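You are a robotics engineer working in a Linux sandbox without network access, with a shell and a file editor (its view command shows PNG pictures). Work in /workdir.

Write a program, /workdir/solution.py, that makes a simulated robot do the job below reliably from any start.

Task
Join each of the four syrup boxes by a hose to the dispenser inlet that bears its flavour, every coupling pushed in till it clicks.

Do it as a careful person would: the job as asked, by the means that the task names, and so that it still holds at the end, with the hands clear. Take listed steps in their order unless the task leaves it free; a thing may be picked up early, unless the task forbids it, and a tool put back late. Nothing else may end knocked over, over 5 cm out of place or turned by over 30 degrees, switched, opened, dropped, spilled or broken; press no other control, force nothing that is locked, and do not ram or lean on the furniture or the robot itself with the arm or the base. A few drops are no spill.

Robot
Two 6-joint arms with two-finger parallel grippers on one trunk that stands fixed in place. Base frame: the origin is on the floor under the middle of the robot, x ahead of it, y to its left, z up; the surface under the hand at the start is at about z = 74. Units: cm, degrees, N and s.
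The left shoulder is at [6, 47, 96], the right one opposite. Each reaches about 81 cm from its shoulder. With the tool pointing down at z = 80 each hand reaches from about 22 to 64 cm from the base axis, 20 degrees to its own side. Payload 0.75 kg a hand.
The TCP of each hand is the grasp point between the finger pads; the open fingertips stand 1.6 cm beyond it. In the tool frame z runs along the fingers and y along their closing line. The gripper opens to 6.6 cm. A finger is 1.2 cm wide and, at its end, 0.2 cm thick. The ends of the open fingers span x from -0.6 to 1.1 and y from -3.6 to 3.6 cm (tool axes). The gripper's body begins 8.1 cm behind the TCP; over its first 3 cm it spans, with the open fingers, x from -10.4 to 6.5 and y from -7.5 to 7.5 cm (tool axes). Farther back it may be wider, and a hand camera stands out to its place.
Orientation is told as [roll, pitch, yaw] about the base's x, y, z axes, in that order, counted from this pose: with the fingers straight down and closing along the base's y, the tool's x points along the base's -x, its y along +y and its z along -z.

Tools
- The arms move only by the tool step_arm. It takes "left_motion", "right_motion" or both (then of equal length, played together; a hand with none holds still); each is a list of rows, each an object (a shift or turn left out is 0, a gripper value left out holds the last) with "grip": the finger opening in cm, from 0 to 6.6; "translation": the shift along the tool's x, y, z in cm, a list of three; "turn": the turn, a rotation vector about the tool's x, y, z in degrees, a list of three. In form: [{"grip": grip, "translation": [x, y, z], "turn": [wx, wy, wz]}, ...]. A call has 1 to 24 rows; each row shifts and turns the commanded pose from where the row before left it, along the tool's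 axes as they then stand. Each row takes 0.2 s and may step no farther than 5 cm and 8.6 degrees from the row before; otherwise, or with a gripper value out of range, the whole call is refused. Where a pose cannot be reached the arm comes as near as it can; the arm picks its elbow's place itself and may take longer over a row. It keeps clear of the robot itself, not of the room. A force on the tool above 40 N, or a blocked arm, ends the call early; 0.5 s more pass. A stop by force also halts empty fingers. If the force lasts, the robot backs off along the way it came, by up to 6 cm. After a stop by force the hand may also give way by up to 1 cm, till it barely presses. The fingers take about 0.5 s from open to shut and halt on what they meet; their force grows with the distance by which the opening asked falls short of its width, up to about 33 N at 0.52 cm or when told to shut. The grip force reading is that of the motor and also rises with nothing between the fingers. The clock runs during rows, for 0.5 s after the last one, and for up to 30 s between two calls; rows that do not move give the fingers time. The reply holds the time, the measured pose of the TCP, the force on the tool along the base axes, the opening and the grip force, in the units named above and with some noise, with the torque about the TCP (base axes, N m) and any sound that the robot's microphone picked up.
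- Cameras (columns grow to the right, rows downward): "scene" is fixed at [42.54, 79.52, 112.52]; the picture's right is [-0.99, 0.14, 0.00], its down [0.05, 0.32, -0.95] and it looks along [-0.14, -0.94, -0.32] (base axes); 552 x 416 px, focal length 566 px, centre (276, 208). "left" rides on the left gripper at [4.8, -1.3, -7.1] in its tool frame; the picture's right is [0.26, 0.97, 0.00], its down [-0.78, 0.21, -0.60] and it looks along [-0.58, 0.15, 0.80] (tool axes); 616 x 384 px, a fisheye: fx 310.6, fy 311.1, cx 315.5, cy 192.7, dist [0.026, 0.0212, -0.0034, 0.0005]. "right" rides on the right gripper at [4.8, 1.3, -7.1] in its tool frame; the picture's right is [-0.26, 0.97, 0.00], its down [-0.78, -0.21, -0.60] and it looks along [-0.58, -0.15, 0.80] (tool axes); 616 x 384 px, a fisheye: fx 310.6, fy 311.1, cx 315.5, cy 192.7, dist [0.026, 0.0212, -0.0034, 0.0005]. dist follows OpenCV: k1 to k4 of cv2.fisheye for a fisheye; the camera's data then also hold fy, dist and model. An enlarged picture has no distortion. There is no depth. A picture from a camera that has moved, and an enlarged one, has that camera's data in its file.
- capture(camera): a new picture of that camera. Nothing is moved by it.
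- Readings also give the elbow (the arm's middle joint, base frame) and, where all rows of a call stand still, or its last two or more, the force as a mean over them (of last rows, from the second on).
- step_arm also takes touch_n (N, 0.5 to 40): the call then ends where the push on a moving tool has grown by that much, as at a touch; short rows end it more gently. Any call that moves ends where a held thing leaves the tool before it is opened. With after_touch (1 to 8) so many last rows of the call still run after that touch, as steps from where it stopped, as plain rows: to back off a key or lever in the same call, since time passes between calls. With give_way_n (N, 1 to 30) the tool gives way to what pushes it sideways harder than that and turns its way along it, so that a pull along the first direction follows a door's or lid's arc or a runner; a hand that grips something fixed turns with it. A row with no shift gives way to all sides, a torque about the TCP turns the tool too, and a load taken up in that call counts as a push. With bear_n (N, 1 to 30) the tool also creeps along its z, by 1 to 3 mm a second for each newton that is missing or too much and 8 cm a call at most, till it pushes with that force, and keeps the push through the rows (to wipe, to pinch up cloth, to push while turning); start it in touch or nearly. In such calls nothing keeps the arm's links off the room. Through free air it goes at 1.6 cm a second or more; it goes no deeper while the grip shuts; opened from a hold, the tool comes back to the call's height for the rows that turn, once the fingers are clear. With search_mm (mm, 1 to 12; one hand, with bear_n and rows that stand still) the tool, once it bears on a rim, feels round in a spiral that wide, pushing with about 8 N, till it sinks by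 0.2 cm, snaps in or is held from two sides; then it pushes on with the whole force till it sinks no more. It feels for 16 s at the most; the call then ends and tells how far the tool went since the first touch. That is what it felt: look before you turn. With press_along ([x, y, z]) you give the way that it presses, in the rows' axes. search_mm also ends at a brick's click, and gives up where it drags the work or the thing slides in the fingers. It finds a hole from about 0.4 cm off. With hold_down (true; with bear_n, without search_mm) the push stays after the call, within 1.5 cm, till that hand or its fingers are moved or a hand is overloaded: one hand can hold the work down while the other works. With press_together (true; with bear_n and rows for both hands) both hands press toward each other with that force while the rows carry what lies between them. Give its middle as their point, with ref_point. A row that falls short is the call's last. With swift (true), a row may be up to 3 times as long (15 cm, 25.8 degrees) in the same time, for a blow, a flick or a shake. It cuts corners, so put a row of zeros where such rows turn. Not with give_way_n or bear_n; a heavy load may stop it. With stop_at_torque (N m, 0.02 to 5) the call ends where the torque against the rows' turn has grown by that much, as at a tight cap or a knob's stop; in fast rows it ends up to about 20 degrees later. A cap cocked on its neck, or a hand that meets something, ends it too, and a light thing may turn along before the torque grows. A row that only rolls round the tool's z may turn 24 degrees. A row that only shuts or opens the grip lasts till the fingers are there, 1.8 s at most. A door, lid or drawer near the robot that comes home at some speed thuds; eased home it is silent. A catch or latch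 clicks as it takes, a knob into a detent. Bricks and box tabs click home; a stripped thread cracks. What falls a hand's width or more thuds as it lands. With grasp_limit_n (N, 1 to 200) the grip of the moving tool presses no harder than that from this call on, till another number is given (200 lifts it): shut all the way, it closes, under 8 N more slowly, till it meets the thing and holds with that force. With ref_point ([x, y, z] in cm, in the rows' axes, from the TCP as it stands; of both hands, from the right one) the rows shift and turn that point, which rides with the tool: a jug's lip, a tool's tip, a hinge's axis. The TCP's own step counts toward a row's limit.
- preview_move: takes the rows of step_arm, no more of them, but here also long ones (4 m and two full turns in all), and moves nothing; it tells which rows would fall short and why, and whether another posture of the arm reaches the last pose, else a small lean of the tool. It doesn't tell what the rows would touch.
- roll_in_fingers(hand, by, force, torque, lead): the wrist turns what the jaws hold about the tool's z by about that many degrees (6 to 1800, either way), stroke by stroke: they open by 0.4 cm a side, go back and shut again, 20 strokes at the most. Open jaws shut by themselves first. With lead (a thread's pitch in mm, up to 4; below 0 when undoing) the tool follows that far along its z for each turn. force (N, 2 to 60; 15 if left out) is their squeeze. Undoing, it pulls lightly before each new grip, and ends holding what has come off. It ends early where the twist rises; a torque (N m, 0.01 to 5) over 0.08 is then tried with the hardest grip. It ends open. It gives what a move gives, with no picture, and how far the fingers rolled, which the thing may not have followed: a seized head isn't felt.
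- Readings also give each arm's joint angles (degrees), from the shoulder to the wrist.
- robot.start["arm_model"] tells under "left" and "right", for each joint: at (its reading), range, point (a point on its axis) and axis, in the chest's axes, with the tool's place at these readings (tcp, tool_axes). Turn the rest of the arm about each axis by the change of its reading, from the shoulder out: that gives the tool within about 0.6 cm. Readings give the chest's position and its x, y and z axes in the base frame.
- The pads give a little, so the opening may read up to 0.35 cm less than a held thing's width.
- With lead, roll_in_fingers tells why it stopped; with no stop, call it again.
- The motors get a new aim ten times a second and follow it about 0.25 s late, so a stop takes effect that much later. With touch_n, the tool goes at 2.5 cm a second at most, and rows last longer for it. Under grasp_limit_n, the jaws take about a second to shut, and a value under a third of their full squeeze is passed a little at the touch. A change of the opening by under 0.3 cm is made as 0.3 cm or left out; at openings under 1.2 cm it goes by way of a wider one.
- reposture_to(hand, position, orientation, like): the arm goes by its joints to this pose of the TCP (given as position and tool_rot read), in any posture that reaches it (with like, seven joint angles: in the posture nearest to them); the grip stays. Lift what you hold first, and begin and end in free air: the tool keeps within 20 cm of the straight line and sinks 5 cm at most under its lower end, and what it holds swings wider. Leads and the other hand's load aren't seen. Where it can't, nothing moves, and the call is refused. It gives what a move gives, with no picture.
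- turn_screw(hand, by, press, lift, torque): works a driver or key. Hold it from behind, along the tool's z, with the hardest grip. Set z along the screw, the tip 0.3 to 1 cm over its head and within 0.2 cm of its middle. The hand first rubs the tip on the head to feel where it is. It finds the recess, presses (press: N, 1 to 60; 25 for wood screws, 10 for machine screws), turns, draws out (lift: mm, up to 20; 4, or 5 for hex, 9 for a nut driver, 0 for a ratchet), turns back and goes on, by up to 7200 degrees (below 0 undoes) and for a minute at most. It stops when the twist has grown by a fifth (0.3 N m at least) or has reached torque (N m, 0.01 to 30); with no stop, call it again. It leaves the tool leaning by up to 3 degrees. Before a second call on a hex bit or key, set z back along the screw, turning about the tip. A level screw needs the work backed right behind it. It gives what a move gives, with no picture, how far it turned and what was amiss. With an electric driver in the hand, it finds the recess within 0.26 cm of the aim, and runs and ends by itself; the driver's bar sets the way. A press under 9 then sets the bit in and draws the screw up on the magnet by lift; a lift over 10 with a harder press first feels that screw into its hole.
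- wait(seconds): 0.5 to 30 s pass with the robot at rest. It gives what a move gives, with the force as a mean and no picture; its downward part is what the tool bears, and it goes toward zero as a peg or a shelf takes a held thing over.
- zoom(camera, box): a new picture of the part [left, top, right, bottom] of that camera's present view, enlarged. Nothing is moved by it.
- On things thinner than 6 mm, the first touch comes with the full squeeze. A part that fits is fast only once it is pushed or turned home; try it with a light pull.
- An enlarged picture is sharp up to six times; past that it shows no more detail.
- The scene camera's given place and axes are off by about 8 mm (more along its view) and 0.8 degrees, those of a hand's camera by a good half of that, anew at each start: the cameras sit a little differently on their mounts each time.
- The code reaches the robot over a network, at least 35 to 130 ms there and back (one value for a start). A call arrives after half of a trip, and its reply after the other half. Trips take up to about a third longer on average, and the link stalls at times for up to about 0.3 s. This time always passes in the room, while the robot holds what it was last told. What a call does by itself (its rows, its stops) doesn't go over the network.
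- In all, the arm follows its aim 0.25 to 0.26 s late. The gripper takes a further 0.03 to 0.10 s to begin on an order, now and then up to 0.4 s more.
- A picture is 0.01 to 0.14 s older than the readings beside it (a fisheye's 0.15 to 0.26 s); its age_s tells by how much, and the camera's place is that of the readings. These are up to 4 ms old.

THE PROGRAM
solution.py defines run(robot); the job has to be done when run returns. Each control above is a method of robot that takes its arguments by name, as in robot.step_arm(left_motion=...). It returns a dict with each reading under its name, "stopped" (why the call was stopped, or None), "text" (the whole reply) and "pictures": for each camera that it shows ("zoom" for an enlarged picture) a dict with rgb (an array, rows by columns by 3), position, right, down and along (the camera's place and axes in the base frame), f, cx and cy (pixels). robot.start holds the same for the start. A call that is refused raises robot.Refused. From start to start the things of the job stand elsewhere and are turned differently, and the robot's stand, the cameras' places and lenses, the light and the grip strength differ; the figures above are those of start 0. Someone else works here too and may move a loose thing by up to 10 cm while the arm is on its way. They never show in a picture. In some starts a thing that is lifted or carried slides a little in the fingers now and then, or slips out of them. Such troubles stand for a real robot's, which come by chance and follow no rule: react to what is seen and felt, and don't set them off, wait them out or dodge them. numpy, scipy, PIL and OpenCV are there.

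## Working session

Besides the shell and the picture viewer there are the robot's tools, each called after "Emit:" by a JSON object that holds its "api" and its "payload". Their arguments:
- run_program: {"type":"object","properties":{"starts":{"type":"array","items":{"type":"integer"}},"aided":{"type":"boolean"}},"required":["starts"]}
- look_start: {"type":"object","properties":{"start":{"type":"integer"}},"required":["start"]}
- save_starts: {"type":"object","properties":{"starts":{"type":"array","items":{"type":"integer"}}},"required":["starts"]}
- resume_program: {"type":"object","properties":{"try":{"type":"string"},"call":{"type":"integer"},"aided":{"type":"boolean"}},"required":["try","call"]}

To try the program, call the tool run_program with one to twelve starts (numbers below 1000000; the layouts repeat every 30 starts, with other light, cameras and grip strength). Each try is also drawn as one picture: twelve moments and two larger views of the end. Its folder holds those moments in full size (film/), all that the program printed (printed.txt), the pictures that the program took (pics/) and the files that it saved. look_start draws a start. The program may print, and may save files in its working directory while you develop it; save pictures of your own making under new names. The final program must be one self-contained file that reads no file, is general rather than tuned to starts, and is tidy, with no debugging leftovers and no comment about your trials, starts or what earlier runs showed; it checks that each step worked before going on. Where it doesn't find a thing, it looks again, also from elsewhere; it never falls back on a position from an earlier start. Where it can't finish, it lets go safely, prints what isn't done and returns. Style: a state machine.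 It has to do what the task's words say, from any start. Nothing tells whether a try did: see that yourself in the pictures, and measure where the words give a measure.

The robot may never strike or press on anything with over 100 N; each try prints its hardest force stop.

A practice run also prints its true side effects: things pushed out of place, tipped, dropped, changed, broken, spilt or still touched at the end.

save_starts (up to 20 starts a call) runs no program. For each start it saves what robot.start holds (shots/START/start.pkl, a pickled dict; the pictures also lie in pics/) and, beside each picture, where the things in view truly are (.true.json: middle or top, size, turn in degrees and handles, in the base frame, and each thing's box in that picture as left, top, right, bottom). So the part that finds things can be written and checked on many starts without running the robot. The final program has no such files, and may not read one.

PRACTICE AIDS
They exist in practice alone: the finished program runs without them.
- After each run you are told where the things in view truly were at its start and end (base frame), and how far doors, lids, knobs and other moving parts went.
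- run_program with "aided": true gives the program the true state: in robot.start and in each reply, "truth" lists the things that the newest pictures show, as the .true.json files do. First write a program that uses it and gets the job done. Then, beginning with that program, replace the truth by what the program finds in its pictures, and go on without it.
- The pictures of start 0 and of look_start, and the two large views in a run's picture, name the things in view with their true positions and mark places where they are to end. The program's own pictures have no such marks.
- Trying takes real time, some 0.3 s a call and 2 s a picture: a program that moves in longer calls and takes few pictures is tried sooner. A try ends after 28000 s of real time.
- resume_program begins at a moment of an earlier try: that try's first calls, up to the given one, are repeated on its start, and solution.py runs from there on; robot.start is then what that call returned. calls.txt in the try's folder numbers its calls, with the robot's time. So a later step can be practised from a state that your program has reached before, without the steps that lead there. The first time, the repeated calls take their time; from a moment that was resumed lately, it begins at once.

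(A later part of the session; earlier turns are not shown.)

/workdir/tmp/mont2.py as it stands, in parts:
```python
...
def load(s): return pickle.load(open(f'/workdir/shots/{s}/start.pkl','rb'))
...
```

View /workdir/tmp/s8.png

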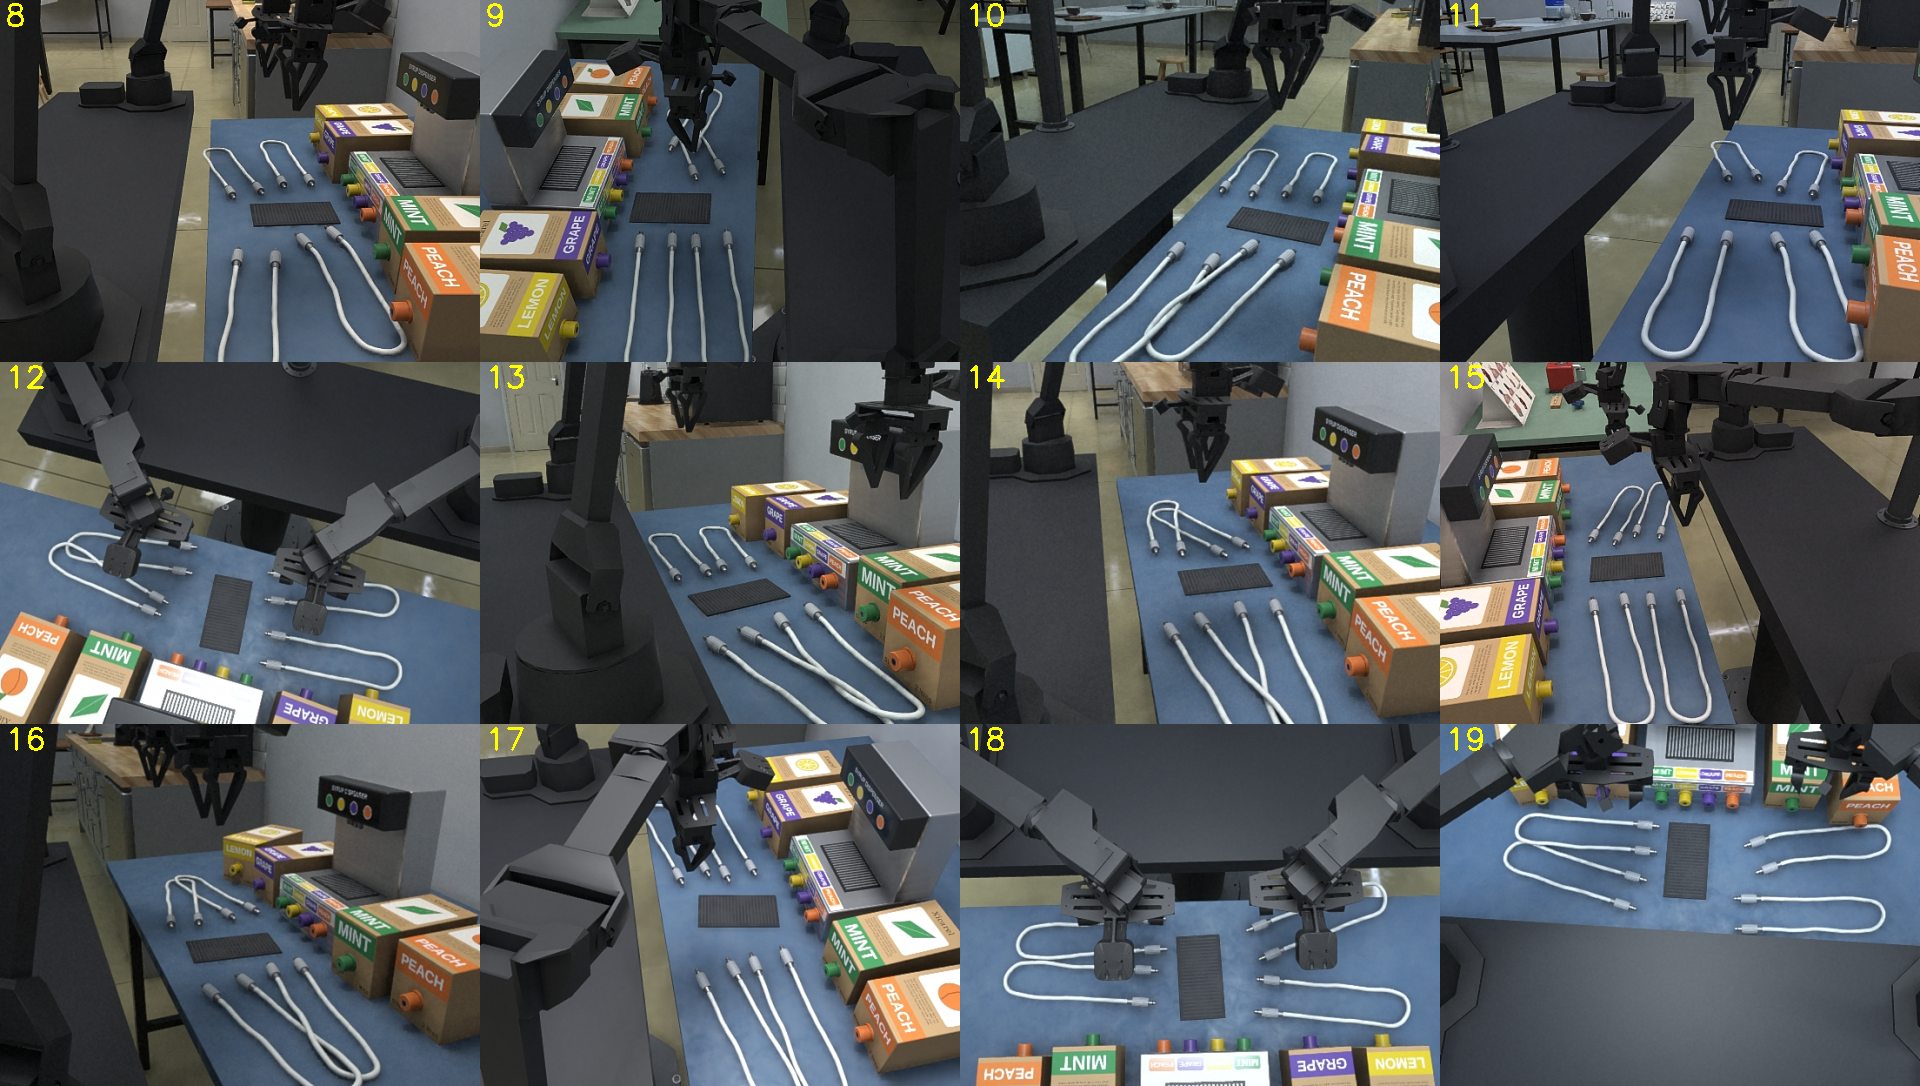

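View /workdir/tmp/s20.png

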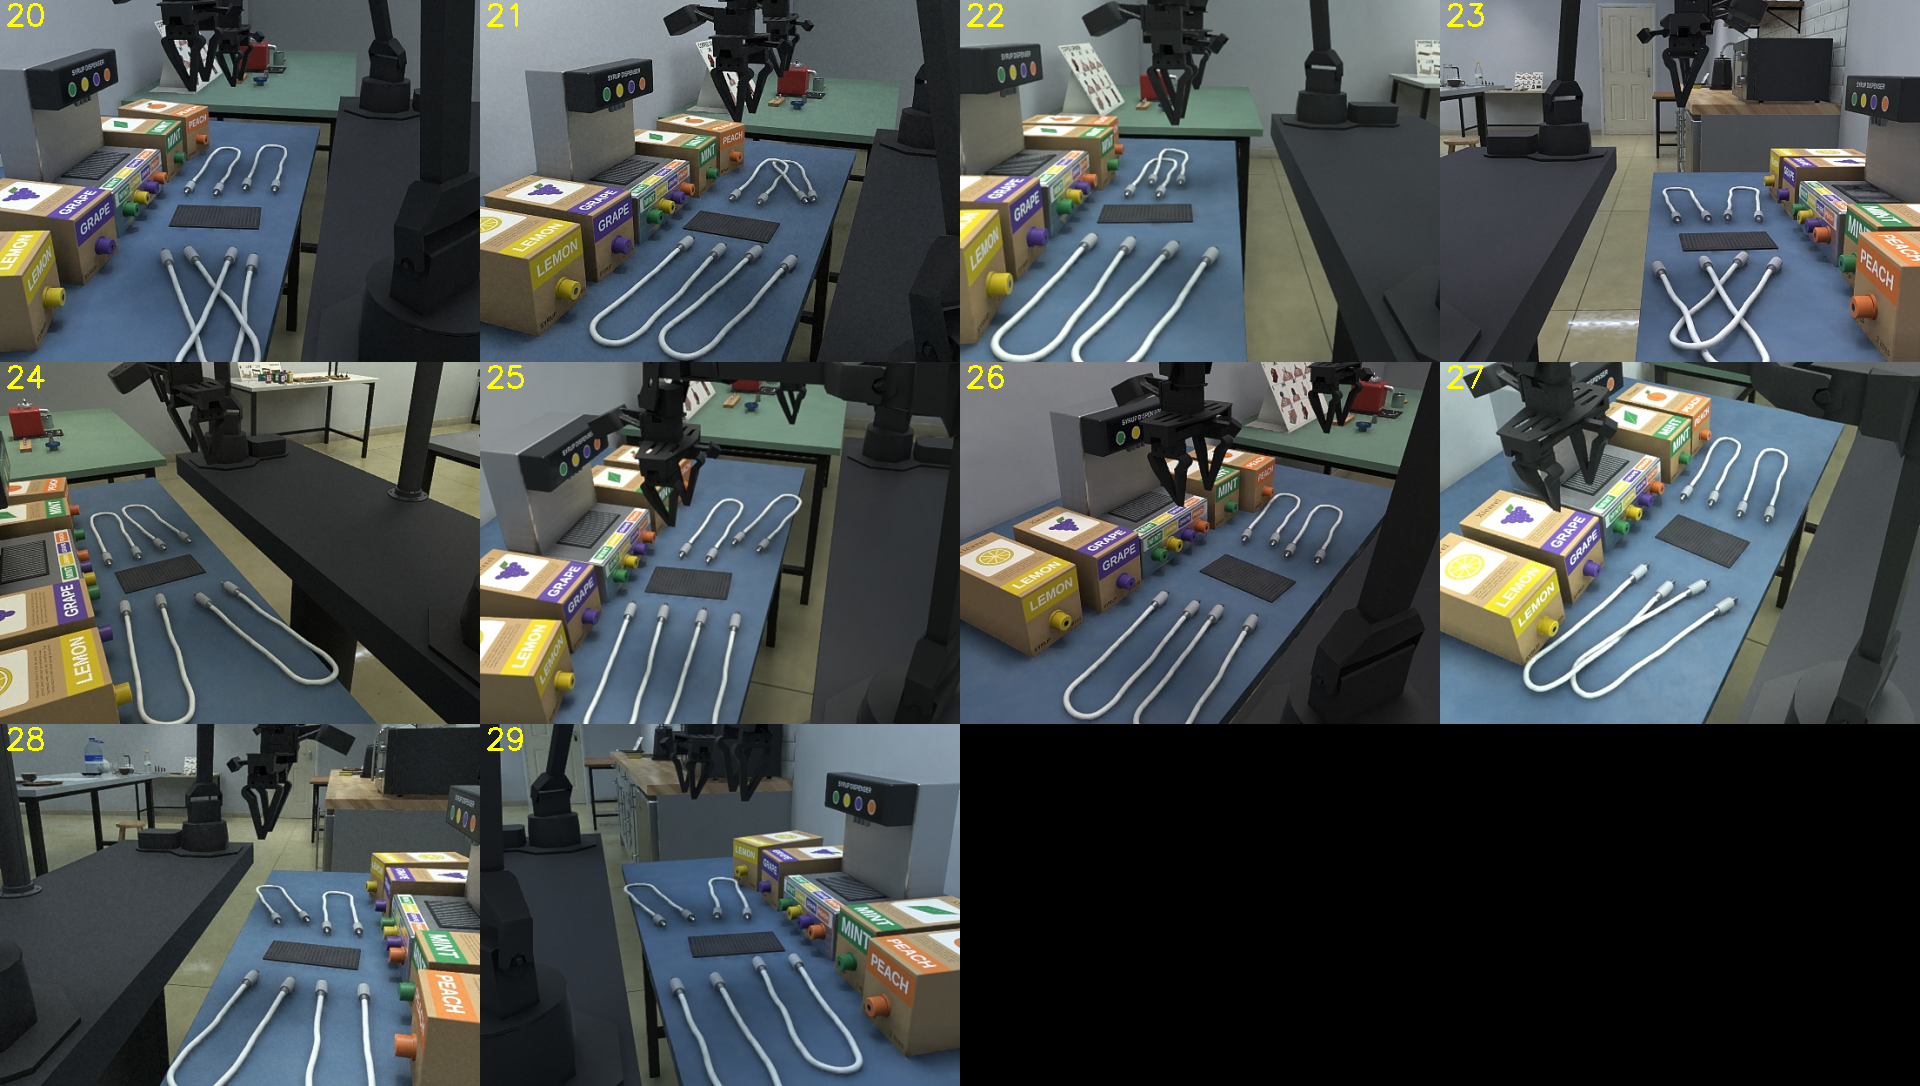

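```bash
cd /workdir; python3 - <<'E'
import json,pickle,numpy as np
for s in range(30):
    th={}
    for c in ('scene','left','right'):
        for t in json.load(open(f'/workdir/shots/{s}/pics/000_{c}.true.json'))['things']:
            th[(t['name'],tuple(t.get('centre',t.get('top',[]))))]=t
    out=[]
    for (n,c),t in th.items():
        if 'coupling' in n: out.append(f"({c[0]:.0f},{c[1]:.0f},{c[2]:.1f}|{(t.get('yaw')+360)%360-180:.0f}{'' if t['tilt']==90 else '/'+str(t['tilt'])})")
    d=pickle.load(open(f'shots/{s}/start.pkl','rb'))
    print(s,' '.join(out))
    if s==1:
        for (n,c),t in th.items():
            if 'disp' in n: print(t)
for s in range(0,30,3):
    d=pickle.load(open(f'shots/{s}/start.pkl','rb'))
    print(s,d['left_position'],d['right_position'],d['chest position'],[ (round(p['f'],1),p['cx'],p['cy'],p['rgb'].shape[:2]) for p in d['pictures'].values()], d['pictures']['left']['dist'])
E
cat > solution.py <<'E'
import numpy as np, os, sys, pickle, time
from scipy.spatial.transform import Rotation as Rot
R0=np.diag([-1.,1.,-1.])
def rot_of(rpy): return Rot.from_euler('xyz',rpy,degrees=True).as_matrix()@R0
def pose(r,h): return np.array(r[h+'_position'],float), rot_of(r[h+'_tool_rot'])
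def rows_to(p0,Ra,p1,Rb,step=3.0,ang=7.0):
    rv=Rot.from_matrix(Ra.T@Rb).as_rotvec()
    n=int(max(1,np.ceil(np.linalg.norm(p1-p0)/step),np.ceil(np.degrees(np.linalg.norm(rv))/ang)))
    rows=[];R=Ra
    for i in range(n):
        rows.append({'translation':(R.T@(p1-p0)/n).tolist(),'turn':np.degrees(rv/n).tolist()})
        R=R@Rot.from_rotvec(rv/n).as_matrix()
    return rows
def run(robot):
    print(os.getcwd(), os.listdir('.'), sys.version, os.cpu_count(), [a for a in dir(robot) if not a.startswith('_')])
    print([t['name'] for t in robot.start.get('truth',[])] if isinstance(robot.start.get('truth'),list) else robot.start.get('truth'))
    p,R=pose(robot.start,'left')
    def go(p1,rpy):
        nonlocal p,R
        R1=rot_of(rpy)
        t=time.time()
        r=robot.step_arm(left_motion=rows_to(p,R,np.array(p1,float),R1))
        p,R=np.array(p1,float),R1
        print('cmd',p1,rpy,'->',r['left_position'],r['left_tool_rot'],r['left_force'],r['left_joint angles'],r['time'],list(r['pictures']),round(time.time()-t,2))
        return r
    r=go([45,15,88],[0,-25,0])
    print(r['text'])
    for i in range(3):
        r=robot.step_arm(left_motion=[{}]); print(r['left_position'],r['left_tool_rot'],r['time'])
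    r=go([51,15,81],[0,-25,0])
    t=time.time();z=robot.zoom(camera='left',box=[220,100,420,280]); print(z['text'],{k:v for k,v in z['pictures']['zoom'].items() if k!='rgb'},z['pictures']['zoom']['rgb'].shape,time.time()-t)
    r=go([48,0,82],[0,-25,0])
    robot.capture(camera='left')
    robot.zoom(camera='scene',box=[30,180,180,300])
    r=go([44,9,90],[0,0,-90])
    r=go([43.7,8.7,79],[0,-20,-90])
    z=robot.zoom(camera='left',box=[220,100,420,280])
    for t in z.get('truth',[]): print(t)
E
```

```text
0 (32,6,74.9|-5) (38,5,74.9|-7) (44,9,74.9|1) (50,9,74.9|-1) (34,-18,74.9|15) (40,-16,74.9|14) (45,-20,74.9|9) (51,-18,74.9|7)
1 (28,-2,74.9|2) (34,-2,74.9|0) (40,2,74.9|-19) (46,0,74.9|-19) (28,-27,74.9|177) (34,-28,74.9|166/89) (41,-21,74.9|-16) (47,-24,74.9|-20)
{'name': 'syrup dispenser', 'centre': [62.9, -10.0, 89.0], 'size': [23.0, 23.2, 30.0], 'yaw': -90.0, 'tilt': 0, 'foot_top_z': [74.0, 104.0], 'box': [360, 153, 568, 425]}
2 (25,8,75.1|175/97) (28,8,74.9|-158/89) (40,7,74.9|-175) (44,8,74.9|3) (28,-20,74.9|166) (32,-20,74.9|-3) (39,-14,74.9|14) (44,-14,74.9|17)
3 (29,12,75.0|9/94) (35,12,74.9|14) (50,16,74.9|-136) (53,21,75.0|-127/94) (34,-18,74.9|36) (39,-14,74.9|37) (46,-15,74.9|-165) (52,-13,74.9|-167)
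4 (28,24,74.9|-24) (34,22,74.9|-21) (42,16,74.9|-173) (50,18,74.9|-167) (26,1,74.9|-9) (33,0,74.9|-10) (38,-4,74.9|-12) (44,-6,74.9|-13)
5 (31,16,74.9|28) (37,18,74.9|27) (39,11,74.9|-164) (46,12,74.9|13) (27,-14,74.9|8) (33,-14,74.9|5) (38,-14,74.9|11) (43,-12,74.9|10)
6 (28,9,74.9|11) (32,11,74.9|-169) (42,8,74.9|175) (48,10,75.1|150/95) (36,-23,74.9|-20) (42,-26,74.9|-57) (41,-16,75.0|29/86) (47,-17,74.9|-2)
7 (29,13,74.9|18) (35,15,74.9|17) (40,11,74.9|-6) (46,11,74.9|-8) (27,-15,74.9|-2) (34,-15,74.9|-3) (40,-14,74.9|-7) (46,-15,74.9|-8)
8 (28,4,74.9|14) (34,6,74.9|13) (40,9,74.9|4) (46,10,74.9|2) (28,-20,74.9|-8) (35,-21,74.9|-9) (40,-16,74.9|20) (46,-13,74.9|17)
9 (28,10,74.9|9) (35,11,74.9|7) (40,11,74.9|6) (46,12,74.9|4) (38,-20,75.0|59/87) (44,-20,75.0|66/87) (32,-12,74.9|25) (38,-10,74.9|21)
10 (21,1,74.9|2) (28,1,74.9|0) (34,4,74.9|-1) (40,4,74.9|-3) (23,-26,74.9|178) (29,-28,74.9|179) (34,-21,74.9|162) (40,-22,74.9|-16)
11 (34,21,74.9|18) (40,23,74.9|17) (45,17,74.9|-8) (52,16,74.9|-10) (32,-8,74.9|1) (38,-8,74.9|0) (46,-7,74.9|18) (52,-5,74.9|17)
12 (32,9,74.9|7) (39,10,74.9|5) (46,12,74.9|4) (53,12,74.9|2) (32,-14,74.9|6) (38,-14,74.9|-20) (45,-16,74.9|-13) (49,-17,74.9|-7)
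13 (24,2,74.9|1) (30,2,74.9|0) (34,4,74.9|-6) (40,3,74.9|-8) (24,-26,74.9|-156) (30,-25,74.9|130/89) (36,-22,74.9|-3) (43,-21,74.9|1)
14 (29,14,74.9|0) (34,12,75.0|29/85) (42,9,74.9|-156) (47,12,74.9|24) (27,-17,74.9|-167) (33,-15,74.9|-167) (40,-13,74.9|-3) (46,-14,74.9|-7)
15 (32,8,74.9|0) (38,8,74.9|-2) (44,7,74.9|6) (50,8,74.9|4) (33,-16,74.9|164) (39,-18,74.9|164) (44,-16,74.9|-22) (50,-18,74.9|-23)
16 (34,18,74.9|-13) (40,17,74.9|-13) (47,18,74.9|-172) (53,19,74.9|-168) (33,-11,74.9|-169) (40,-10,74.9|-167) (45,-8,74.9|-9) (51,-8,74.9|-8)
17 (28,17,74.9|10) (34,18,74.9|9) (39,16,74.9|6) (45,17,74.9|4) (28,-11,74.9|13) (35,-10,74.9|12) (39,-10,74.9|-167) (46,-9,74.9|-168)
18 (29,12,74.9|20) (35,14,74.9|20) (40,14,74.9|-8) (47,13,74.9|-10) (27,-10,74.9|1) (33,-10,74.9|0) (38,-12,74.9|-6) (44,-12,74.9|-7)
19 (24,14,74.9|-18) (30,12,74.9|-14) (36,11,74.9|177) (42,10,74.9|177) (21,-12,74.9|3) (27,-12,74.9|1) (34,-16,74.9|24) (40,-13,74.9|22)
20 (28,21,74.9|-177) (32,19,75.0|146/84) (39,20,74.9|-141) (42,22,74.9|-149) (29,-10,74.9|2) (36,-10,74.9|1) (41,-6,74.9|1) (48,-6,74.9|0)
21 (27,5,74.9|-13) (33,4,74.9|-15) (39,5,74.9|-7) (46,4,74.9|-9) (28,-26,74.9|-164) (30,-25,74.9|156/89) (38,-21,74.9|-180) (45,-21,74.9|179)
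22 (33,17,74.9|-18) (39,16,74.9|-20) (46,15,74.9|-9) (52,14,74.9|-11) (41,-20,74.9|-178) (47,-20,74.9|-178) (44,-11,74.9|-3) (50,-11,74.9|-2)
23 (34,19,74.9|4) (40,19,74.9|2) (45,20,74.9|-11) (51,19,74.9|-13) (30,-8,74.9|-172) (38,-6,75.0|72/85) (44,-5,74.9|154) (49,-7,74.9|155/91)
24 (28,7,74.9|13) (34,8,74.9|12) (41,5,74.9|-7) (48,5,74.9|-9) (29,-18,74.9|8) (35,-17,74.9|6) (41,-16,74.9|0) (47,-16,74.9|-1)
25 (33,21,74.9|3) (40,22,74.9|1) (47,22,74.9|8) (53,23,74.9|6) (33,-6,74.9|-19) (39,-7,74.9|-17) (43,1,74.9|-4) (50,1,74.9|-6)
26 (29,23,74.9|6) (36,24,74.9|4) (40,25,74.9|5) (46,26,74.9|4) (28,-5,74.9|9) (34,-4,74.9|7) (39,-7,74.9|16) (45,-5,74.9|15)
27 (28,25,74.9|-26) (34,23,74.9|146) (39,26,74.9|170) (45,24,74.9|170) (29,-4,74.9|7) (35,-3,74.9|5) (42,-4,74.9|9) (48,-3,74.9|-176)
28 (30,16,74.9|18) (36,18,74.9|16) (41,12,74.9|1) (47,13,74.9|-1) (29,-13,74.9|-13) (36,-14,74.9|-15) (41,-15,74.9|-2) (47,-15,74.9|-3)
29 (27,8,74.9|12) (34,10,74.9|10) (40,10,74.9|-23) (46,8,74.9|-18) (26,-20,74.9|2) (32,-20,74.9|0) (41,-16,74.9|-5) (47,-16,74.9|-7)
0 [39.9, 12.05, 96.41] [43.63, -26.18, 99.66] [-0.01, -0.01, 95.98] [(566.5, 276.0, 208.0, (416, 552)), (310.6, 315.5, 192.7, (384, 616)), (310.6, 315.5, 192.7, (384, 616))] [ 0.026   0.0212 -0.0034  0.0005]
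3 [34.09, 9.25, 98.33] [36.51, -20.25, 100.98] [-0.0, 0.0, 96.0] [(559.4, 276.0, 208.0, (416, 552)), (310.6, 315.5, 192.7, (384, 616)), (310.6, 315.5, 192.7, (384, 616))] [ 0.026   0.0212 -0.0034  0.0005]
6 [27.9, 7.76, 106.73] [36.65, -19.97, 99.89] [-0.0, 0.03, 96.01] [(494.2, 276.0, 208.0, (416, 552)), (310.6, 315.5, 192.7, (384, 616)), (310.6, 315.5, 192.7, (384, 616))] [ 0.026   0.0212 -0.0034  0.0005]
9 [32.96, 12.79, 103.59] [32.75, -13.09, 104.34] [-0.02, 0.0, 96.01] [(524.7, 276.0, 208.0, (416, 552)), (310.6, 315.5, 192.7, (384, 616)), (310.6, 315.5, 192.7, (384, 616))] [ 0.026   0.0212 -0.0034  0.0005]
12 [38.95, 14.92, 94.4] [38.69, -15.37, 97.96] [-0.01, 0.0, 95.98] [(505.6, 276.0, 208.0, (416, 552)), (310.6, 315.5, 192.7, (384, 616)), (310.6, 315.5, 192.7, (384, 616))] [ 0.026   0.0212 -0.0034  0.0005]
15 [32.91, 12.81, 100.18] [41.46, -23.43, 97.6] [-0.02, 0.0, 96.0] [(470.4, 276.0, 208.0, (416, 552)), (310.6, 315.5, 192.7, (384, 616)), (310.6, 315.5, 192.7, (384, 616))] [ 0.026   0.0212 -0.0034  0.0005]
18 [32.4, 14.09, 102.34] [33.25, -11.68, 102.03] [-0.02, -0.01, 96.0] [(571.5, 276.0, 208.0, (416, 552)), (310.6, 315.5, 192.7, (384, 616)), (310.6, 315.5, 192.7, (384, 616))] [ 0.026   0.0212 -0.0034  0.0005]
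21 [34.04, 9.57, 101.05] [36.38, -25.37, 102.73] [0.01, 0.03, 96.0] [(571.5, 276.0, 208.0, (416, 552)), (310.6, 315.5, 192.7, (384, 616)), (310.6, 315.5, 192.7, (384, 616))] [ 0.026   0.0212 -0.0034  0.0005]
24 [34.05, 9.65, 103.0] [30.28, -18.28, 106.88] [0.0, -0.0, 96.0] [(504.5, 276.0, 208.0, (416, 552)), (310.6, 315.5, 192.7, (384, 616)), (310.6, 315.5, 192.7, (384, 616))] [ 0.026   0.0212 -0.0034  0.0005]
27 [44.04, 40.7, 104.43] [28.34, -5.25, 106.51] [0.0, -0.01, 95.99] [(571.5, 276.0, 208.0, (416, 552)), (310.6, 315.5, 192.7, (384, 616)), (310.6, 315.5, 192.7, (384, 616))] [ 0.026   0.0212 -0.0034  0.0005]
```

Emit:
{"api": "run_program", "payload": {"starts": [0], "aided": true}}

```text
start 0: the program ran to its end; ended at 12 s after 12 calls; force stops 0; side effects: none; picture: runs/004_start0/film.png
truly, at the start (base frame, cm): syrup hose middle [36.1, 21.2, 74.5]; hose coupling middle [31.9, 5.6, 74.9], turned 175.0 degrees; hose coupling middle [38.3, 5.2, 74.9], turned 173.0 degrees; syrup hose middle [46.3, 24.6, 74.5]; hose coupling middle [43.7, 8.7, 74.9], turned -179.0 degrees; hose coupling middle [50.1, 8.9, 74.9], turned 179.0 degrees; syrup hose middle [41.1, -32.2, 74.5]; hose coupling middle [33.7, -17.9, 74.9], turned -165.0 degrees; hose coupling middle [39.8, -16.1, 74.9], turned -166.0 degrees; syrup hose middle [50.7, -34.6, 74.5]; hose coupling middle [45.0, -19.5, 74.9], turned -171.0 degrees; hose coupling middle [51.3, -18.4, 74.9], turned -173.0 degrees; drip mat middle [45.8, -4.6, 74.2], turned -91.0 degrees; mint syrup box middle [66.0, -24.5, 79.7], turned -89.0 degrees; grape syrup box middle [67.9, 15.0, 79.7], turned -90.0 degrees; peach syrup box middle [67.0, -40.4, 79.7], turned -98.0 degrees
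truly, at the end (base frame, cm): syrup hose middle [36.1, 21.2, 74.5]; hose coupling middle [31.9, 5.6, 74.9], turned 175.0 degrees; hose coupling middle [38.3, 5.2, 74.9], turned 173.0 degrees; syrup hose middle [46.3, 24.6, 74.5]; hose coupling middle [43.7, 8.7, 74.9], turned -179.0 degrees; hose coupling middle [50.1, 8.9, 74.9], turned 179.0 degrees; syrup hose middle [41.1, -32.2, 74.5]; hose coupling middle [33.7, -17.9, 74.9], turned -165.0 degrees; hose coupling middle [39.8, -16.1, 74.9], turned -166.0 degrees; syrup hose middle [50.7, -34.6, 74.5]; hose coupling middle [45.0, -19.5, 74.9], turned -171.0 degrees; hose coupling middle [51.3, -18.4, 74.9], turned -173.0 degrees; drip mat middle [45.8, -4.6, 74.2], turned -91.0 degrees; grape syrup box middle [67.9, 15.0, 79.7], turned -90.0 degrees; lemon syrup box middle [66.7, 28.4, 79.7], turned -93.0 degrees; mint syrup box middle [66.0, -24.5, 79.7], turned -89.0 degrees
2, -4.2] [45.2, 42.2, 0.0, 58.7, -0.1, 80.7, -44.6] 10.3 [] 1.86
cmd [43.7, 8.7, 79] [0, -20, -90] -> [43.88, 8.45, 79.68] [0.8, -20.2, -90.6] [1.3, -1.1, 2.6] [40.0, 40.8, 0.0, 82.4, 21.2, 45.1, -64.0] 11.7 [] 0.94
{'name': 'syrup hose', 'centre': [36.1, 21.2, 74.5], 'corners': [[32.1, 8.3, 74.9], [38.5, 7.9, 74.9], [39.1, 31.8, 74.4], [34.1, 32.2, 74.4]], 'top_z': 74.9}
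{'name': 'hose coupling', 'centre': [31.9, 5.6, 74.9], 'size': [1.8, 1.8, 5.7], 'yaw': 175.0, 'tilt': 90, 'foot_top_z': [74.0, 75.8]}
{'name': 'hose coupling', 'centre': [38.3, 5.2, 74.9], 'size': [1.8, 1.8, 5.7], 'yaw': 173.0, 'tilt': 90, 'foot_top_z': [74.0, 75.8]}
{'name': 'syrup hose', 'centre': [46.3, 24.6, 74.5], 'corners': [[43.3, 35.4, 74.4], [43.6, 11.4, 74.9], [50.0, 11.6, 74.9], [48.4, 35.4, 74.4]], 'top_z': 74.9}
{'name': 'hose coupling', 'centre': [43.7, 8.7, 74.9], 'size': [1.8, 1.8, 5.7], 'yaw': -179.0, 'tilt': 90, 'foot_top_z': [74.0, 75.8]}
{'name': 'hose coupling', 'centre': [50.1, 8.9, 74.9], 'size': [1.8, 1.8, 5.7], 'yaw': 179.0, 'tilt': 90, 'foot_top_z': [74.0, 75.8]}
{'name': 'syrup hose', 'centre': [41.1, -32.2, 74.5], 'corners': [[34.4, -20.4, 74.9], [41.7, -43.1, 74.4], [46.1, -42.9, 74.4], [40.6, -18.7, 74.9]], 'top_z': 74.9}
{'name': 'hose coupling', 'centre': [33.7, -17.9, 74.9], 'size': [1.8, 1.8, 5.7], 'yaw': -165.0, 'tilt': 90, 'foot_top_z': [74.0, 75.8]}
{'name': 'hose coupling', 'centre': [39.8, -16.1, 74.9], 'size': [1.8, 1.8, 5.7], 'yaw': -166.0, 'tilt': 90, 'foot_top_z': [74.0, 75.8]}
{'name': 'syrup hose', 'centre': [50.7, -34.6, 74.5], 'corners': [[45.4, -22.1, 74.9], [50.1, -45.5, 74.4], [54.5, -45.7, 74.4], [51.7, -21.0, 74.9]], 'top_z': 74.9}
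{'name': 'hose coupling', 'centre': [45.0, -19.5, 74.9], 'size': [1.8, 1.8, 5.7], 'yaw': -171.0, 'tilt': 90, 'foot_top_z': [74.0, 75.8]}
{'name': 'hose coupling', 'centre': [51.3, -18.4, 74.9], 'size': [1.8, 1.8, 5.7], 'yaw': -173.0, 'tilt': 90, 'foot_top_z': [74.0, 75.8]}
{'name': 'drip mat', 'centre': [45.8, -4.6, 74.2], 'size': [9.0, 17.0, 0.4], 'yaw': -91.0, 'tilt': 0, 'foot_top_z': [74.0, 74.4]}
{'name': 'grape syrup box', 'centre': [67.9, 15.0, 79.7], 'size': [11.0, 23.2, 11.5], 'yaw': -90.0, 'tilt': 0, 'foot_top_z': [74.0, 85.5]}
{'name': 'lemon syrup box', 'centre': [66.7, 28.4, 79.7], 'size': [11.0, 23.2, 11.5], 'yaw': -93.0, 'tilt': 0, 'foot_top_z': [74.0, 85.5]}
{'name': 'mint syrup box', 'centre': [66.0, -24.5, 79.7], 'size': [11.0, 23.2, 11.5], 'yaw': -89.0, 'tilt': 0, 'foot_top_z': [74.0, 85.5]}
```

```bash
cd /workdir/runs/004_start0; ls -R . | head -50; grep -v "^{'name" printed.txt; cat calls.txt | cut -c1-200
```

```text
.:
calls.txt
film
film.png
pics
printed.txt
solution.py

./film:
00_0s.png
01_0s.png
02_5s.png
03_5s.png
04_5s.png
05_5s.png
06_10s.png
07_10s.png
08_10s.png
09_10s.png
10_12s.png
11_12s.png

./pics:
000_left.json
000_left.png
000_right.json
000_right.png
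000_scene.json
000_scene.png
007_zoom.json
007_zoom.png
009_left.json
009_left.png
010_zoom.json
010_zoom.png
014_zoom.json
014_zoom.png
/workdir/runs/004_start0 ['.link', 'solution.py', 'printed.txt', 'pics'] 3.13.15 (main, Aug  5 2026, 12:25:43) [GCC 15.3.0] 2 ['Refused', 'start']
['syrup hose', 'hose coupling', 'hose coupling', 'syrup hose', 'hose coupling', 'hose coupling', 'syrup hose', 'hose coupling', 'hose coupling', 'syrup hose', 'hose coupling', 'hose coupling', 'drip mat', 'mint syrup box', 'grape syrup box', 'peach syrup box']
cmd [45, 15, 88] [0, -25, 0] -> [45.14, 15.2, 87.55] [0.3, -24.3, 0.4] [6.2, -6.0, -2.2] [45.9, 25.6, 0.0, 93.8, -24.6, 46.2, 61.2] 1.4 [] 0.83
time: 1.4
left_position: [45.14, 15.2, 87.55]
left_tool_rot: [0.3, -24.3, 0.4]
left_force: [6.2, -6.0, -2.2]
left_torque: [0.01, 0.04, -0.05]
left_opening: 6.6
left_grasp_force: 0.0
left_joint angles: [45.9, 25.6, 0.0, 93.8, -24.6, 46.2, 61.2]
left_elbow: [18.69, 33.78, 120.49]
right_position: [43.63, -26.15, 99.66]
right_tool_rot: [-0.5, 1.1, 0.3]
right_force: [2.3, 1.2, 1.3]
right_torque: [-0.04, 0.02, -0.03]
right_opening: 6.6
right_grasp_force: 0.1
right_joint angles: [29.0, 15.3, 0.0, 81.9, 0.1, 84.0, 28.6]
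right_elbow: [17.98, -40.39, 123.39]
left joints allow a turn about the tool's z of: [230.0, -110.0]
chest position: [-0.01, -0.01, 95.98]
chest axes: [[1.0, 0.0, 0.0], [0.0, 1.0, 0.0], [0.0, 0.0, 1.0]]
[45.19, 15.19, 87.51] [0.3, -24.6, 0.1] 2.1
[45.17, 15.19, 87.51] [0.3, -24.6, 0.1] 2.9
[45.16, 15.2, 87.52] [0.3, -24.6, 0.1] 3.6
cmd [51, 15, 81] [0, -25, 0] -> [50.48, 15.02, 81.21] [-0.1, -24.7, 0.2] [-7.4, 5.9, 1.1] [41.5, 38.2, 0.0, 85.3, -25.2, 40.3, 58.7] 5.0 [] 0.83
2.90 times; it has an f, cx and cy of its own {'position': array([43.08, 13.75, 85.66]), 'right': array([-0.2364,  0.9655, -0.1093]), 'down': array([0.4563, 0.2096, 0.8648]), 'along': array([ 0.8579,  0.1546, -0.49  ]), 'f': 900.0, 'cx': 292.9, 'cy': 316.7, 'age_s': 0.217} (616, 616, 3) 0.8931012153625488
cmd [48, 0, 82] [0, -25, 0] -> [47.97, 0.27, 82.14] [0.3, -25.0, -0.1] [-8.5, 11.5, 1.1] [54.4, 57.1, 0.0, 46.5, -22.7, 63.3, 62.2] 6.8 [] 1.09
cmd [44, 9, 90] [0, 0, -90] -> [43.7, 9.08, 88.56] [-1.1, 1.1, -89.8] [-0.3, -0.2, -4.2] [45.2, 42.2, 0.0, 58.7, -0.1, 80.7, -44.6] 10.3 [] 1.86
cmd [43.7, 8.7, 79] [0, -20, -90] -> [43.88, 8.45, 79.68] [0.8, -20.2, -90.6] [1.3, -1.1, 2.6] [40.0, 40.8, 0.0, 82.4, 21.2, 45.1, -64.0] 11.7 [] 0.94
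1 1.4 s step_arm
2 2.1 s step_arm
3 2.9 s step_arm
4 3.6 s step_arm
5 5.0 s step_arm
6 5.1 s zoom
7 6.8 s step_arm
8 6.9 s capture
9 7.0 s zoom
10 10.3 s step_arm
11 11.7 s step_arm
12 11.8 s zoom
```

View /workdir/runs/004_start0/pics/007_zoom.png

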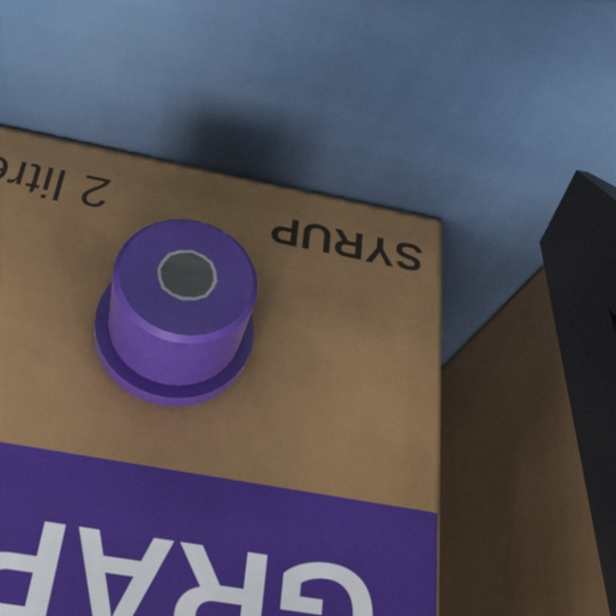

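View /workdir/runs/004_start0/pics/009_left.png

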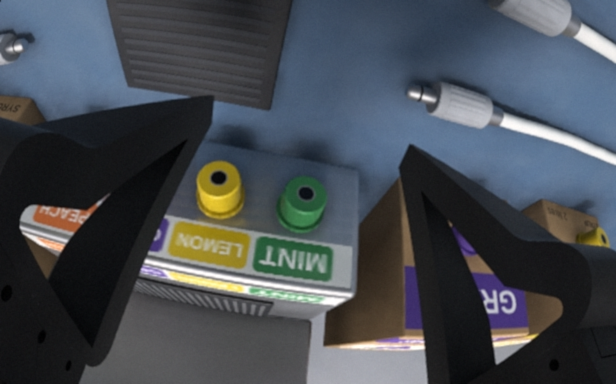

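View /workdir/runs/004_start0/pics/014_zoom.png

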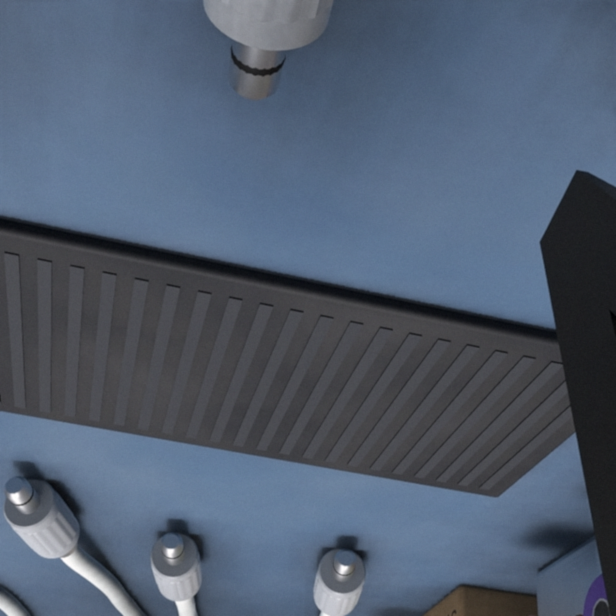

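View /workdir/runs/004_start0/film.png

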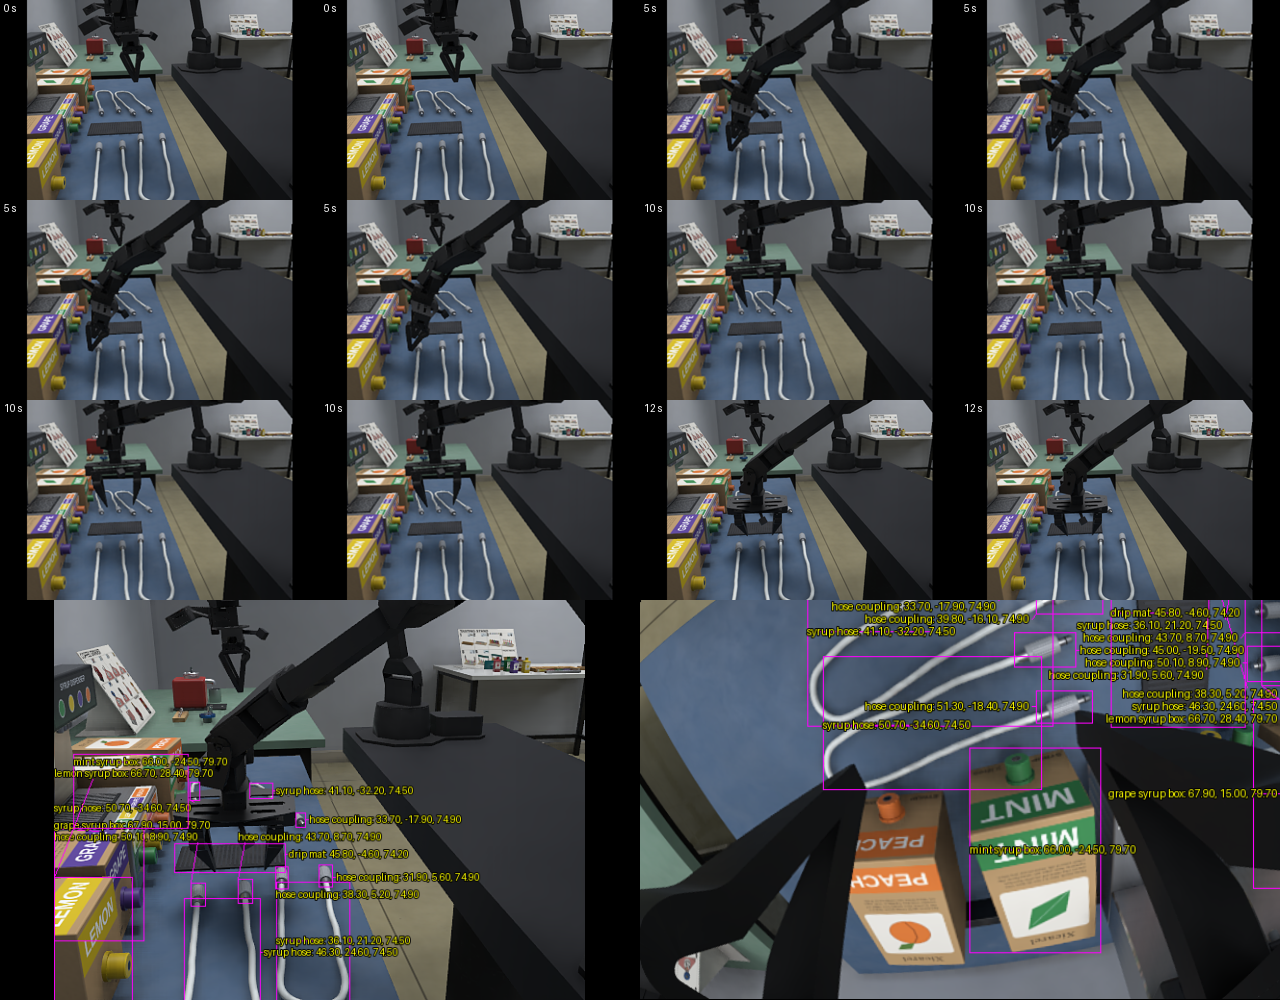

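```bash
mkdir -p /workdir/dev; cd /workdir; cat > dev/lib.py <<'E'
import numpy as np, os, sys, pickle, time, cv2
from scipy.spatial.transform import Rotation as Rot
np.set_printoptions(precision=2,suppress=True,linewidth=200)
R0=np.diag([-1.,1.,-1.])
def rot_of(rpy): return Rot.from_euler('xyz',rpy,degrees=True).as_matrix()@R0
def pose(r,h): return np.array(r[h+'_position'],float), rot_of(r[h+'_tool_rot'])
def rows_to(p0,Ra,p1,Rb,step=3.0,ang=7.0):
    rv=Rot.from_matrix(Ra.T@Rb).as_rotvec()
    n=int(max(1,np.ceil(np.linalg.norm(p1-p0)/step),np.ceil(np.degrees(np.linalg.norm(rv))/ang)))
    rows=[];R=Ra
    for i in range(n):
        rows.append({'translation':(R.T@(p1-p0)/n).tolist(),'turn':np.degrees(rv/n).tolist()})
        R=R@Rot.from_rotvec(rv/n).as_matrix()
    return rows
def project(c,P):
    P=np.atleast_2d(P)-c['position']
    x,y,z=P@c['right'],P@c['down'],P@c['along']
    if c.get('model')=='fisheye':
        r=np.hypot(x,y)+1e-12; t=np.arctan2(r,z); k=c['dist']
        td=t*(1+k[0]*t**2+k[1]*t**4+k[2]*t**6+k[3]*t**8)
        return np.stack([c['cx']+c['f']*td*x/r,c['cy']+c['fy']*td*y/r],1)
    return np.stack([c['cx']+c['f']*x/z,c['cy']+c['f']*y/z],1)
def rays(c,uv):
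    uv=np.atleast_2d(uv).astype(float)
    a=(uv[:,0]-c['cx'])/c['f']; b=(uv[:,1]-c['cy'])/c.get('fy',c['f'])
    if c.get('model')=='fisheye':
        td=np.hypot(a,b)+1e-12; t=td.copy(); k=c['dist']
        for i in range(10): t=td/(1+k[0]*t**2+k[1]*t**4+k[2]*t**6+k[3]*t**8)
        d=np.stack([np.sin(t)*a/td,np.sin(t)*b/td,np.cos(t)],1)
    else:
        d=np.stack([a,b,np.ones_like(a)],1); d/=np.linalg.norm(d,axis=1)[:,None]
    return d@np.array([c['right'],c['down'],c['along']])
class Arm:
    def __init__(s,robot,h):
        s.robot=robot;s.h=h;s.p,s.R=pose(robot.start,h);s.r=robot.start;s.n=0
    def log(s,tag):
        r=s.r;h=s.h
        extra=[l for l in r['text'].split('\n') if not l.startswith(('left_','right_','chest','time','left joints','right joints'))]
        print(tag,'cmd',s.p,'->',r[h+'_position'],r[h+'_tool_rot'],'F',r[h+'_force'],'op',r[h+'_opening'],r[h+'_grasp_force'],'t',r['time'],r['stopped'] or '',extra or '')
    def step(s,rows,tag='',**kw):
        for i in range(0,len(rows),24):
            s.r=s.robot.step_arm(**{s.h+'_motion':rows[i:i+24]},**kw)
        if s.r['stopped']: s.p,s.R=pose(s.r,s.h)
        s.log(tag);return s.r
    def go(s,p1,rpy=None,step=3.0,grip=None,hold=0,**kw):
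        R1=s.R if rpy is None else (rot_of(rpy) if np.ndim(rpy)==1 else rpy)
        p1=np.array(p1,float)
        rows=rows_to(s.p,s.R,p1,R1,step)+[{} for _ in range(hold)]
        if grip is not None: rows[0]['grip']=grip
        s.p,s.R=p1,R1
        return s.step(rows,'go',**kw)
    def rel(s,d,**kw): return s.go(s.p+np.array(d),**kw)
    def grip(s,g,**kw): return s.step([{'grip':g}],'grip',**kw)
    def save(s,r,name):
        pickle.dump(r,open(f'{name}.pkl','wb'))
    def cap(s,name,cam=None):
        r=s.robot.capture(camera=cam or s.h); r['arm']={k:v for k,v in s.r.items() if k not in('pictures',)}; s.save(r,name); return r['pictures'][cam or s.h]
    def zoom(s,name,box,cam=None):
        r=s.robot.zoom(camera=cam or s.h,box=[int(round(b)) for b in box]); r['arm']={k:v for k,v in s.r.items() if k not in('pictures',)}; s.save(r,name); return r['pictures']['zoom']
    def zoom_at(s,name,c,P,half,cam=None):
        u,v=project(c,P)[0]; H,W=c['rgb'].shape[:2]
        u=np.clip(u,half,W-half); v=np.clip(v,half,H-half)
        return s.zoom(name,[u-half,v-half,u+half,v+half],cam)
E
cat > solution.py <<'E'
import sys; sys.path.insert(0,'/workdir/dev')
from lib import *
def run(robot):
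    L=Arm(robot,'left')
    L.go([43,8.7,82],[0,15,0],hold=2)
    c=L.cap('a0'); print([k for k in robot.capture(camera='scene')])
    L.zoom_at('a1',c,[43.7,8.7,74.9],100)
    L.go([47,15,90],[0,-30,0])
    L.go([47,15,81],[0,-35,0],hold=2)
    c=L.cap('b0'); L.zoom('b1',[170,40,450,320]); L.zoom_at('b2',c,[56.3,15,78.5],55)
    L.go([50,15,92],[0,0,0])
    L.go([56,15,90],[0,15,0],hold=2)
    c=L.cap('c0'); L.zoom_at('c1',c,[57,15,79],150); L.zoom_at('c2',c,[57,15,78.5],55)
    L.go([42,0,88],[0,-35,0])
    L.go([42,-3,80],[0,-40,0],hold=2)
    c=L.cap('d0'); L.zoom('d1',[150,20,480,350]); L.zoom_at('d2',c,[56.3,-2.5,78.5],55)
    L.go([42,8,90],[0,0,0],grip=1.8,hold=2)
    L.zoom('e1',[100,0,300,200],'scene')
    L.cap('e0')
    L.go([42,8,88],[0,0,-90],hold=2)
    L.zoom('e2',[100,20,300,220],'scene')
    L.grip(0); L.cap('e3'); L.zoom('e4',[240,60,400,220])
E
```

```text
(no output)
```

Emit:
{"api": "run_program", "payload": {"starts": [0]}}

```text
start 0: the program ran to its end; ended at 20 s after 27 calls; force stops 0; side effects: none; picture: runs/005_start0/film.png
truly, at the start (base frame, cm): syrup hose middle [36.1, 21.2, 74.5]; hose coupling middle [31.9, 5.6, 74.9], turned 175.0 degrees; hose coupling middle [38.3, 5.2, 74.9], turned 173.0 degrees; syrup hose middle [46.3, 24.6, 74.5]; hose coupling middle [43.7, 8.7, 74.9], turned -179.0 degrees; hose coupling middle [50.1, 8.9, 74.9], turned 179.0 degrees; syrup hose middle [41.1, -32.2, 74.5]; hose coupling middle [33.7, -17.9, 74.9], turned -165.0 degrees; hose coupling middle [39.8, -16.1, 74.9], turned -166.0 degrees; syrup hose middle [50.7, -34.6, 74.5]; hose coupling middle [45.0, -19.5, 74.9], turned -171.0 degrees; hose coupling middle [51.3, -18.4, 74.9], turned -173.0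 degrees; drip mat middle [45.8, -4.6, 74.2], turned -91.0 degrees; mint syrup box middle [66.0, -24.5, 79.7], turned -89.0 degrees; grape syrup box middle [67.9, 15.0, 79.7], turned -90.0 degrees; peach syrup box middle [67.0, -40.4, 79.7], turned -98.0 degrees
truly, at the end (base frame, cm): syrup hose middle [36.1, 21.2, 74.5]; hose coupling middle [31.9, 5.6, 74.9], turned 175.0 degrees; hose coupling middle [38.3, 5.2, 74.9], turned 173.0 degrees; syrup hose middle [46.3, 24.6, 74.5]; hose coupling middle [43.7, 8.7, 74.9], turned -179.0 degrees; hose coupling middle [50.1, 8.9, 74.9], turned 179.0 degrees; syrup hose middle [41.1, -32.2, 74.5]; hose coupling middle [33.7, -17.9, 74.9], turned -165.0 degrees; hose coupling middle [39.8, -16.1, 74.9], turned -166.0 degrees; syrup hose middle [50.7, -34.6, 74.5]; hose coupling middle [45.0, -19.5, 74.9], turned -171.0 degrees; hose coupling middle [51.3, -18.4, 74.9], turned -173.0 degrees; drip mat middle [45.8, -4.6, 74.2], turned -91.0 degrees; mint syrup box middle [66.0, -24.5, 79.7], turned -89.0 degrees; grape syrup box middle [67.9, 15.0, 79.7], turned -90.0 degrees; peach syrup box middle [67.0, -40.4, 79.7], turned -98.0 degrees
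go cmd [43.   8.7 82. ] -> [42.82, 8.66, 82.25] [0.2, 14.8, 0.0] F [-10.9, 8.9, 0.1] op 6.6 0.0 t 2.2  
['stopped', 'text', 'taken', 'pictures']
go cmd [47. 15. 90.] -> [47.18, 15.12, 89.4] [0.2, -29.2, 0.5] F [7.1, -6.2, -1.6] op 6.6 0.0 t 4.3  
go cmd [47. 15. 81.] -> [47.4, 14.93, 81.76] [-1.0, -35.4, 0.7] F [1.9, -1.4, 3.1] op 6.6 0.1 t 5.9  
go cmd [50. 15. 92.] -> [49.83, 14.96, 92.09] [0.1, -0.3, 0.0] F [-10.1, 6.7, -1.2] op 6.6 0.2 t 7.7  
go cmd [56. 15. 90.] -> [52.53, 14.95, 91.34] [-0.1, 6.8, 0.2] F [-9.7, 7.3, -1.0] op 6.6 0.0 t 8.6  ['left hand out of reach, approached as far as the arm can: row 2 (row 2: the arm is stretched; short by 1.4 cm and 3.0 degrees)']
go cmd [42.  0. 88.] -> [39.05, -0.25, 87.63] [-0.4, -43.5, 0.2] F [-0.5, 1.1, 2.3] op 6.6 0.0 t 11.0  
go cmd [42. -3. 80.] -> [40.64, -2.82, 79.22] [0.6, -48.6, -0.2] F [-3.3, 10.0, 3.4] op 6.6 0.0 t 12.6  
go cmd [42.  8. 90.] -> [38.58, 8.07, 88.07] [0.8, -8.0, 0.1] F [2.9, -2.6, -2.2] op 1.81 0.0 t 15.0  
go cmd [42.  8. 88.] -> [39.03, 7.62, 87.77] [9.1, -0.7, -89.9] F [1.1, -2.0, 3.6] op 1.81 0.0 t 18.6  
grip cmd [42.  8. 88.] -> [39.02, 7.71, 87.63] [9.0, -0.6, -90.0] F [1.0, -2.4, 1.8] op 0.0 24.9 t 19.7
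```

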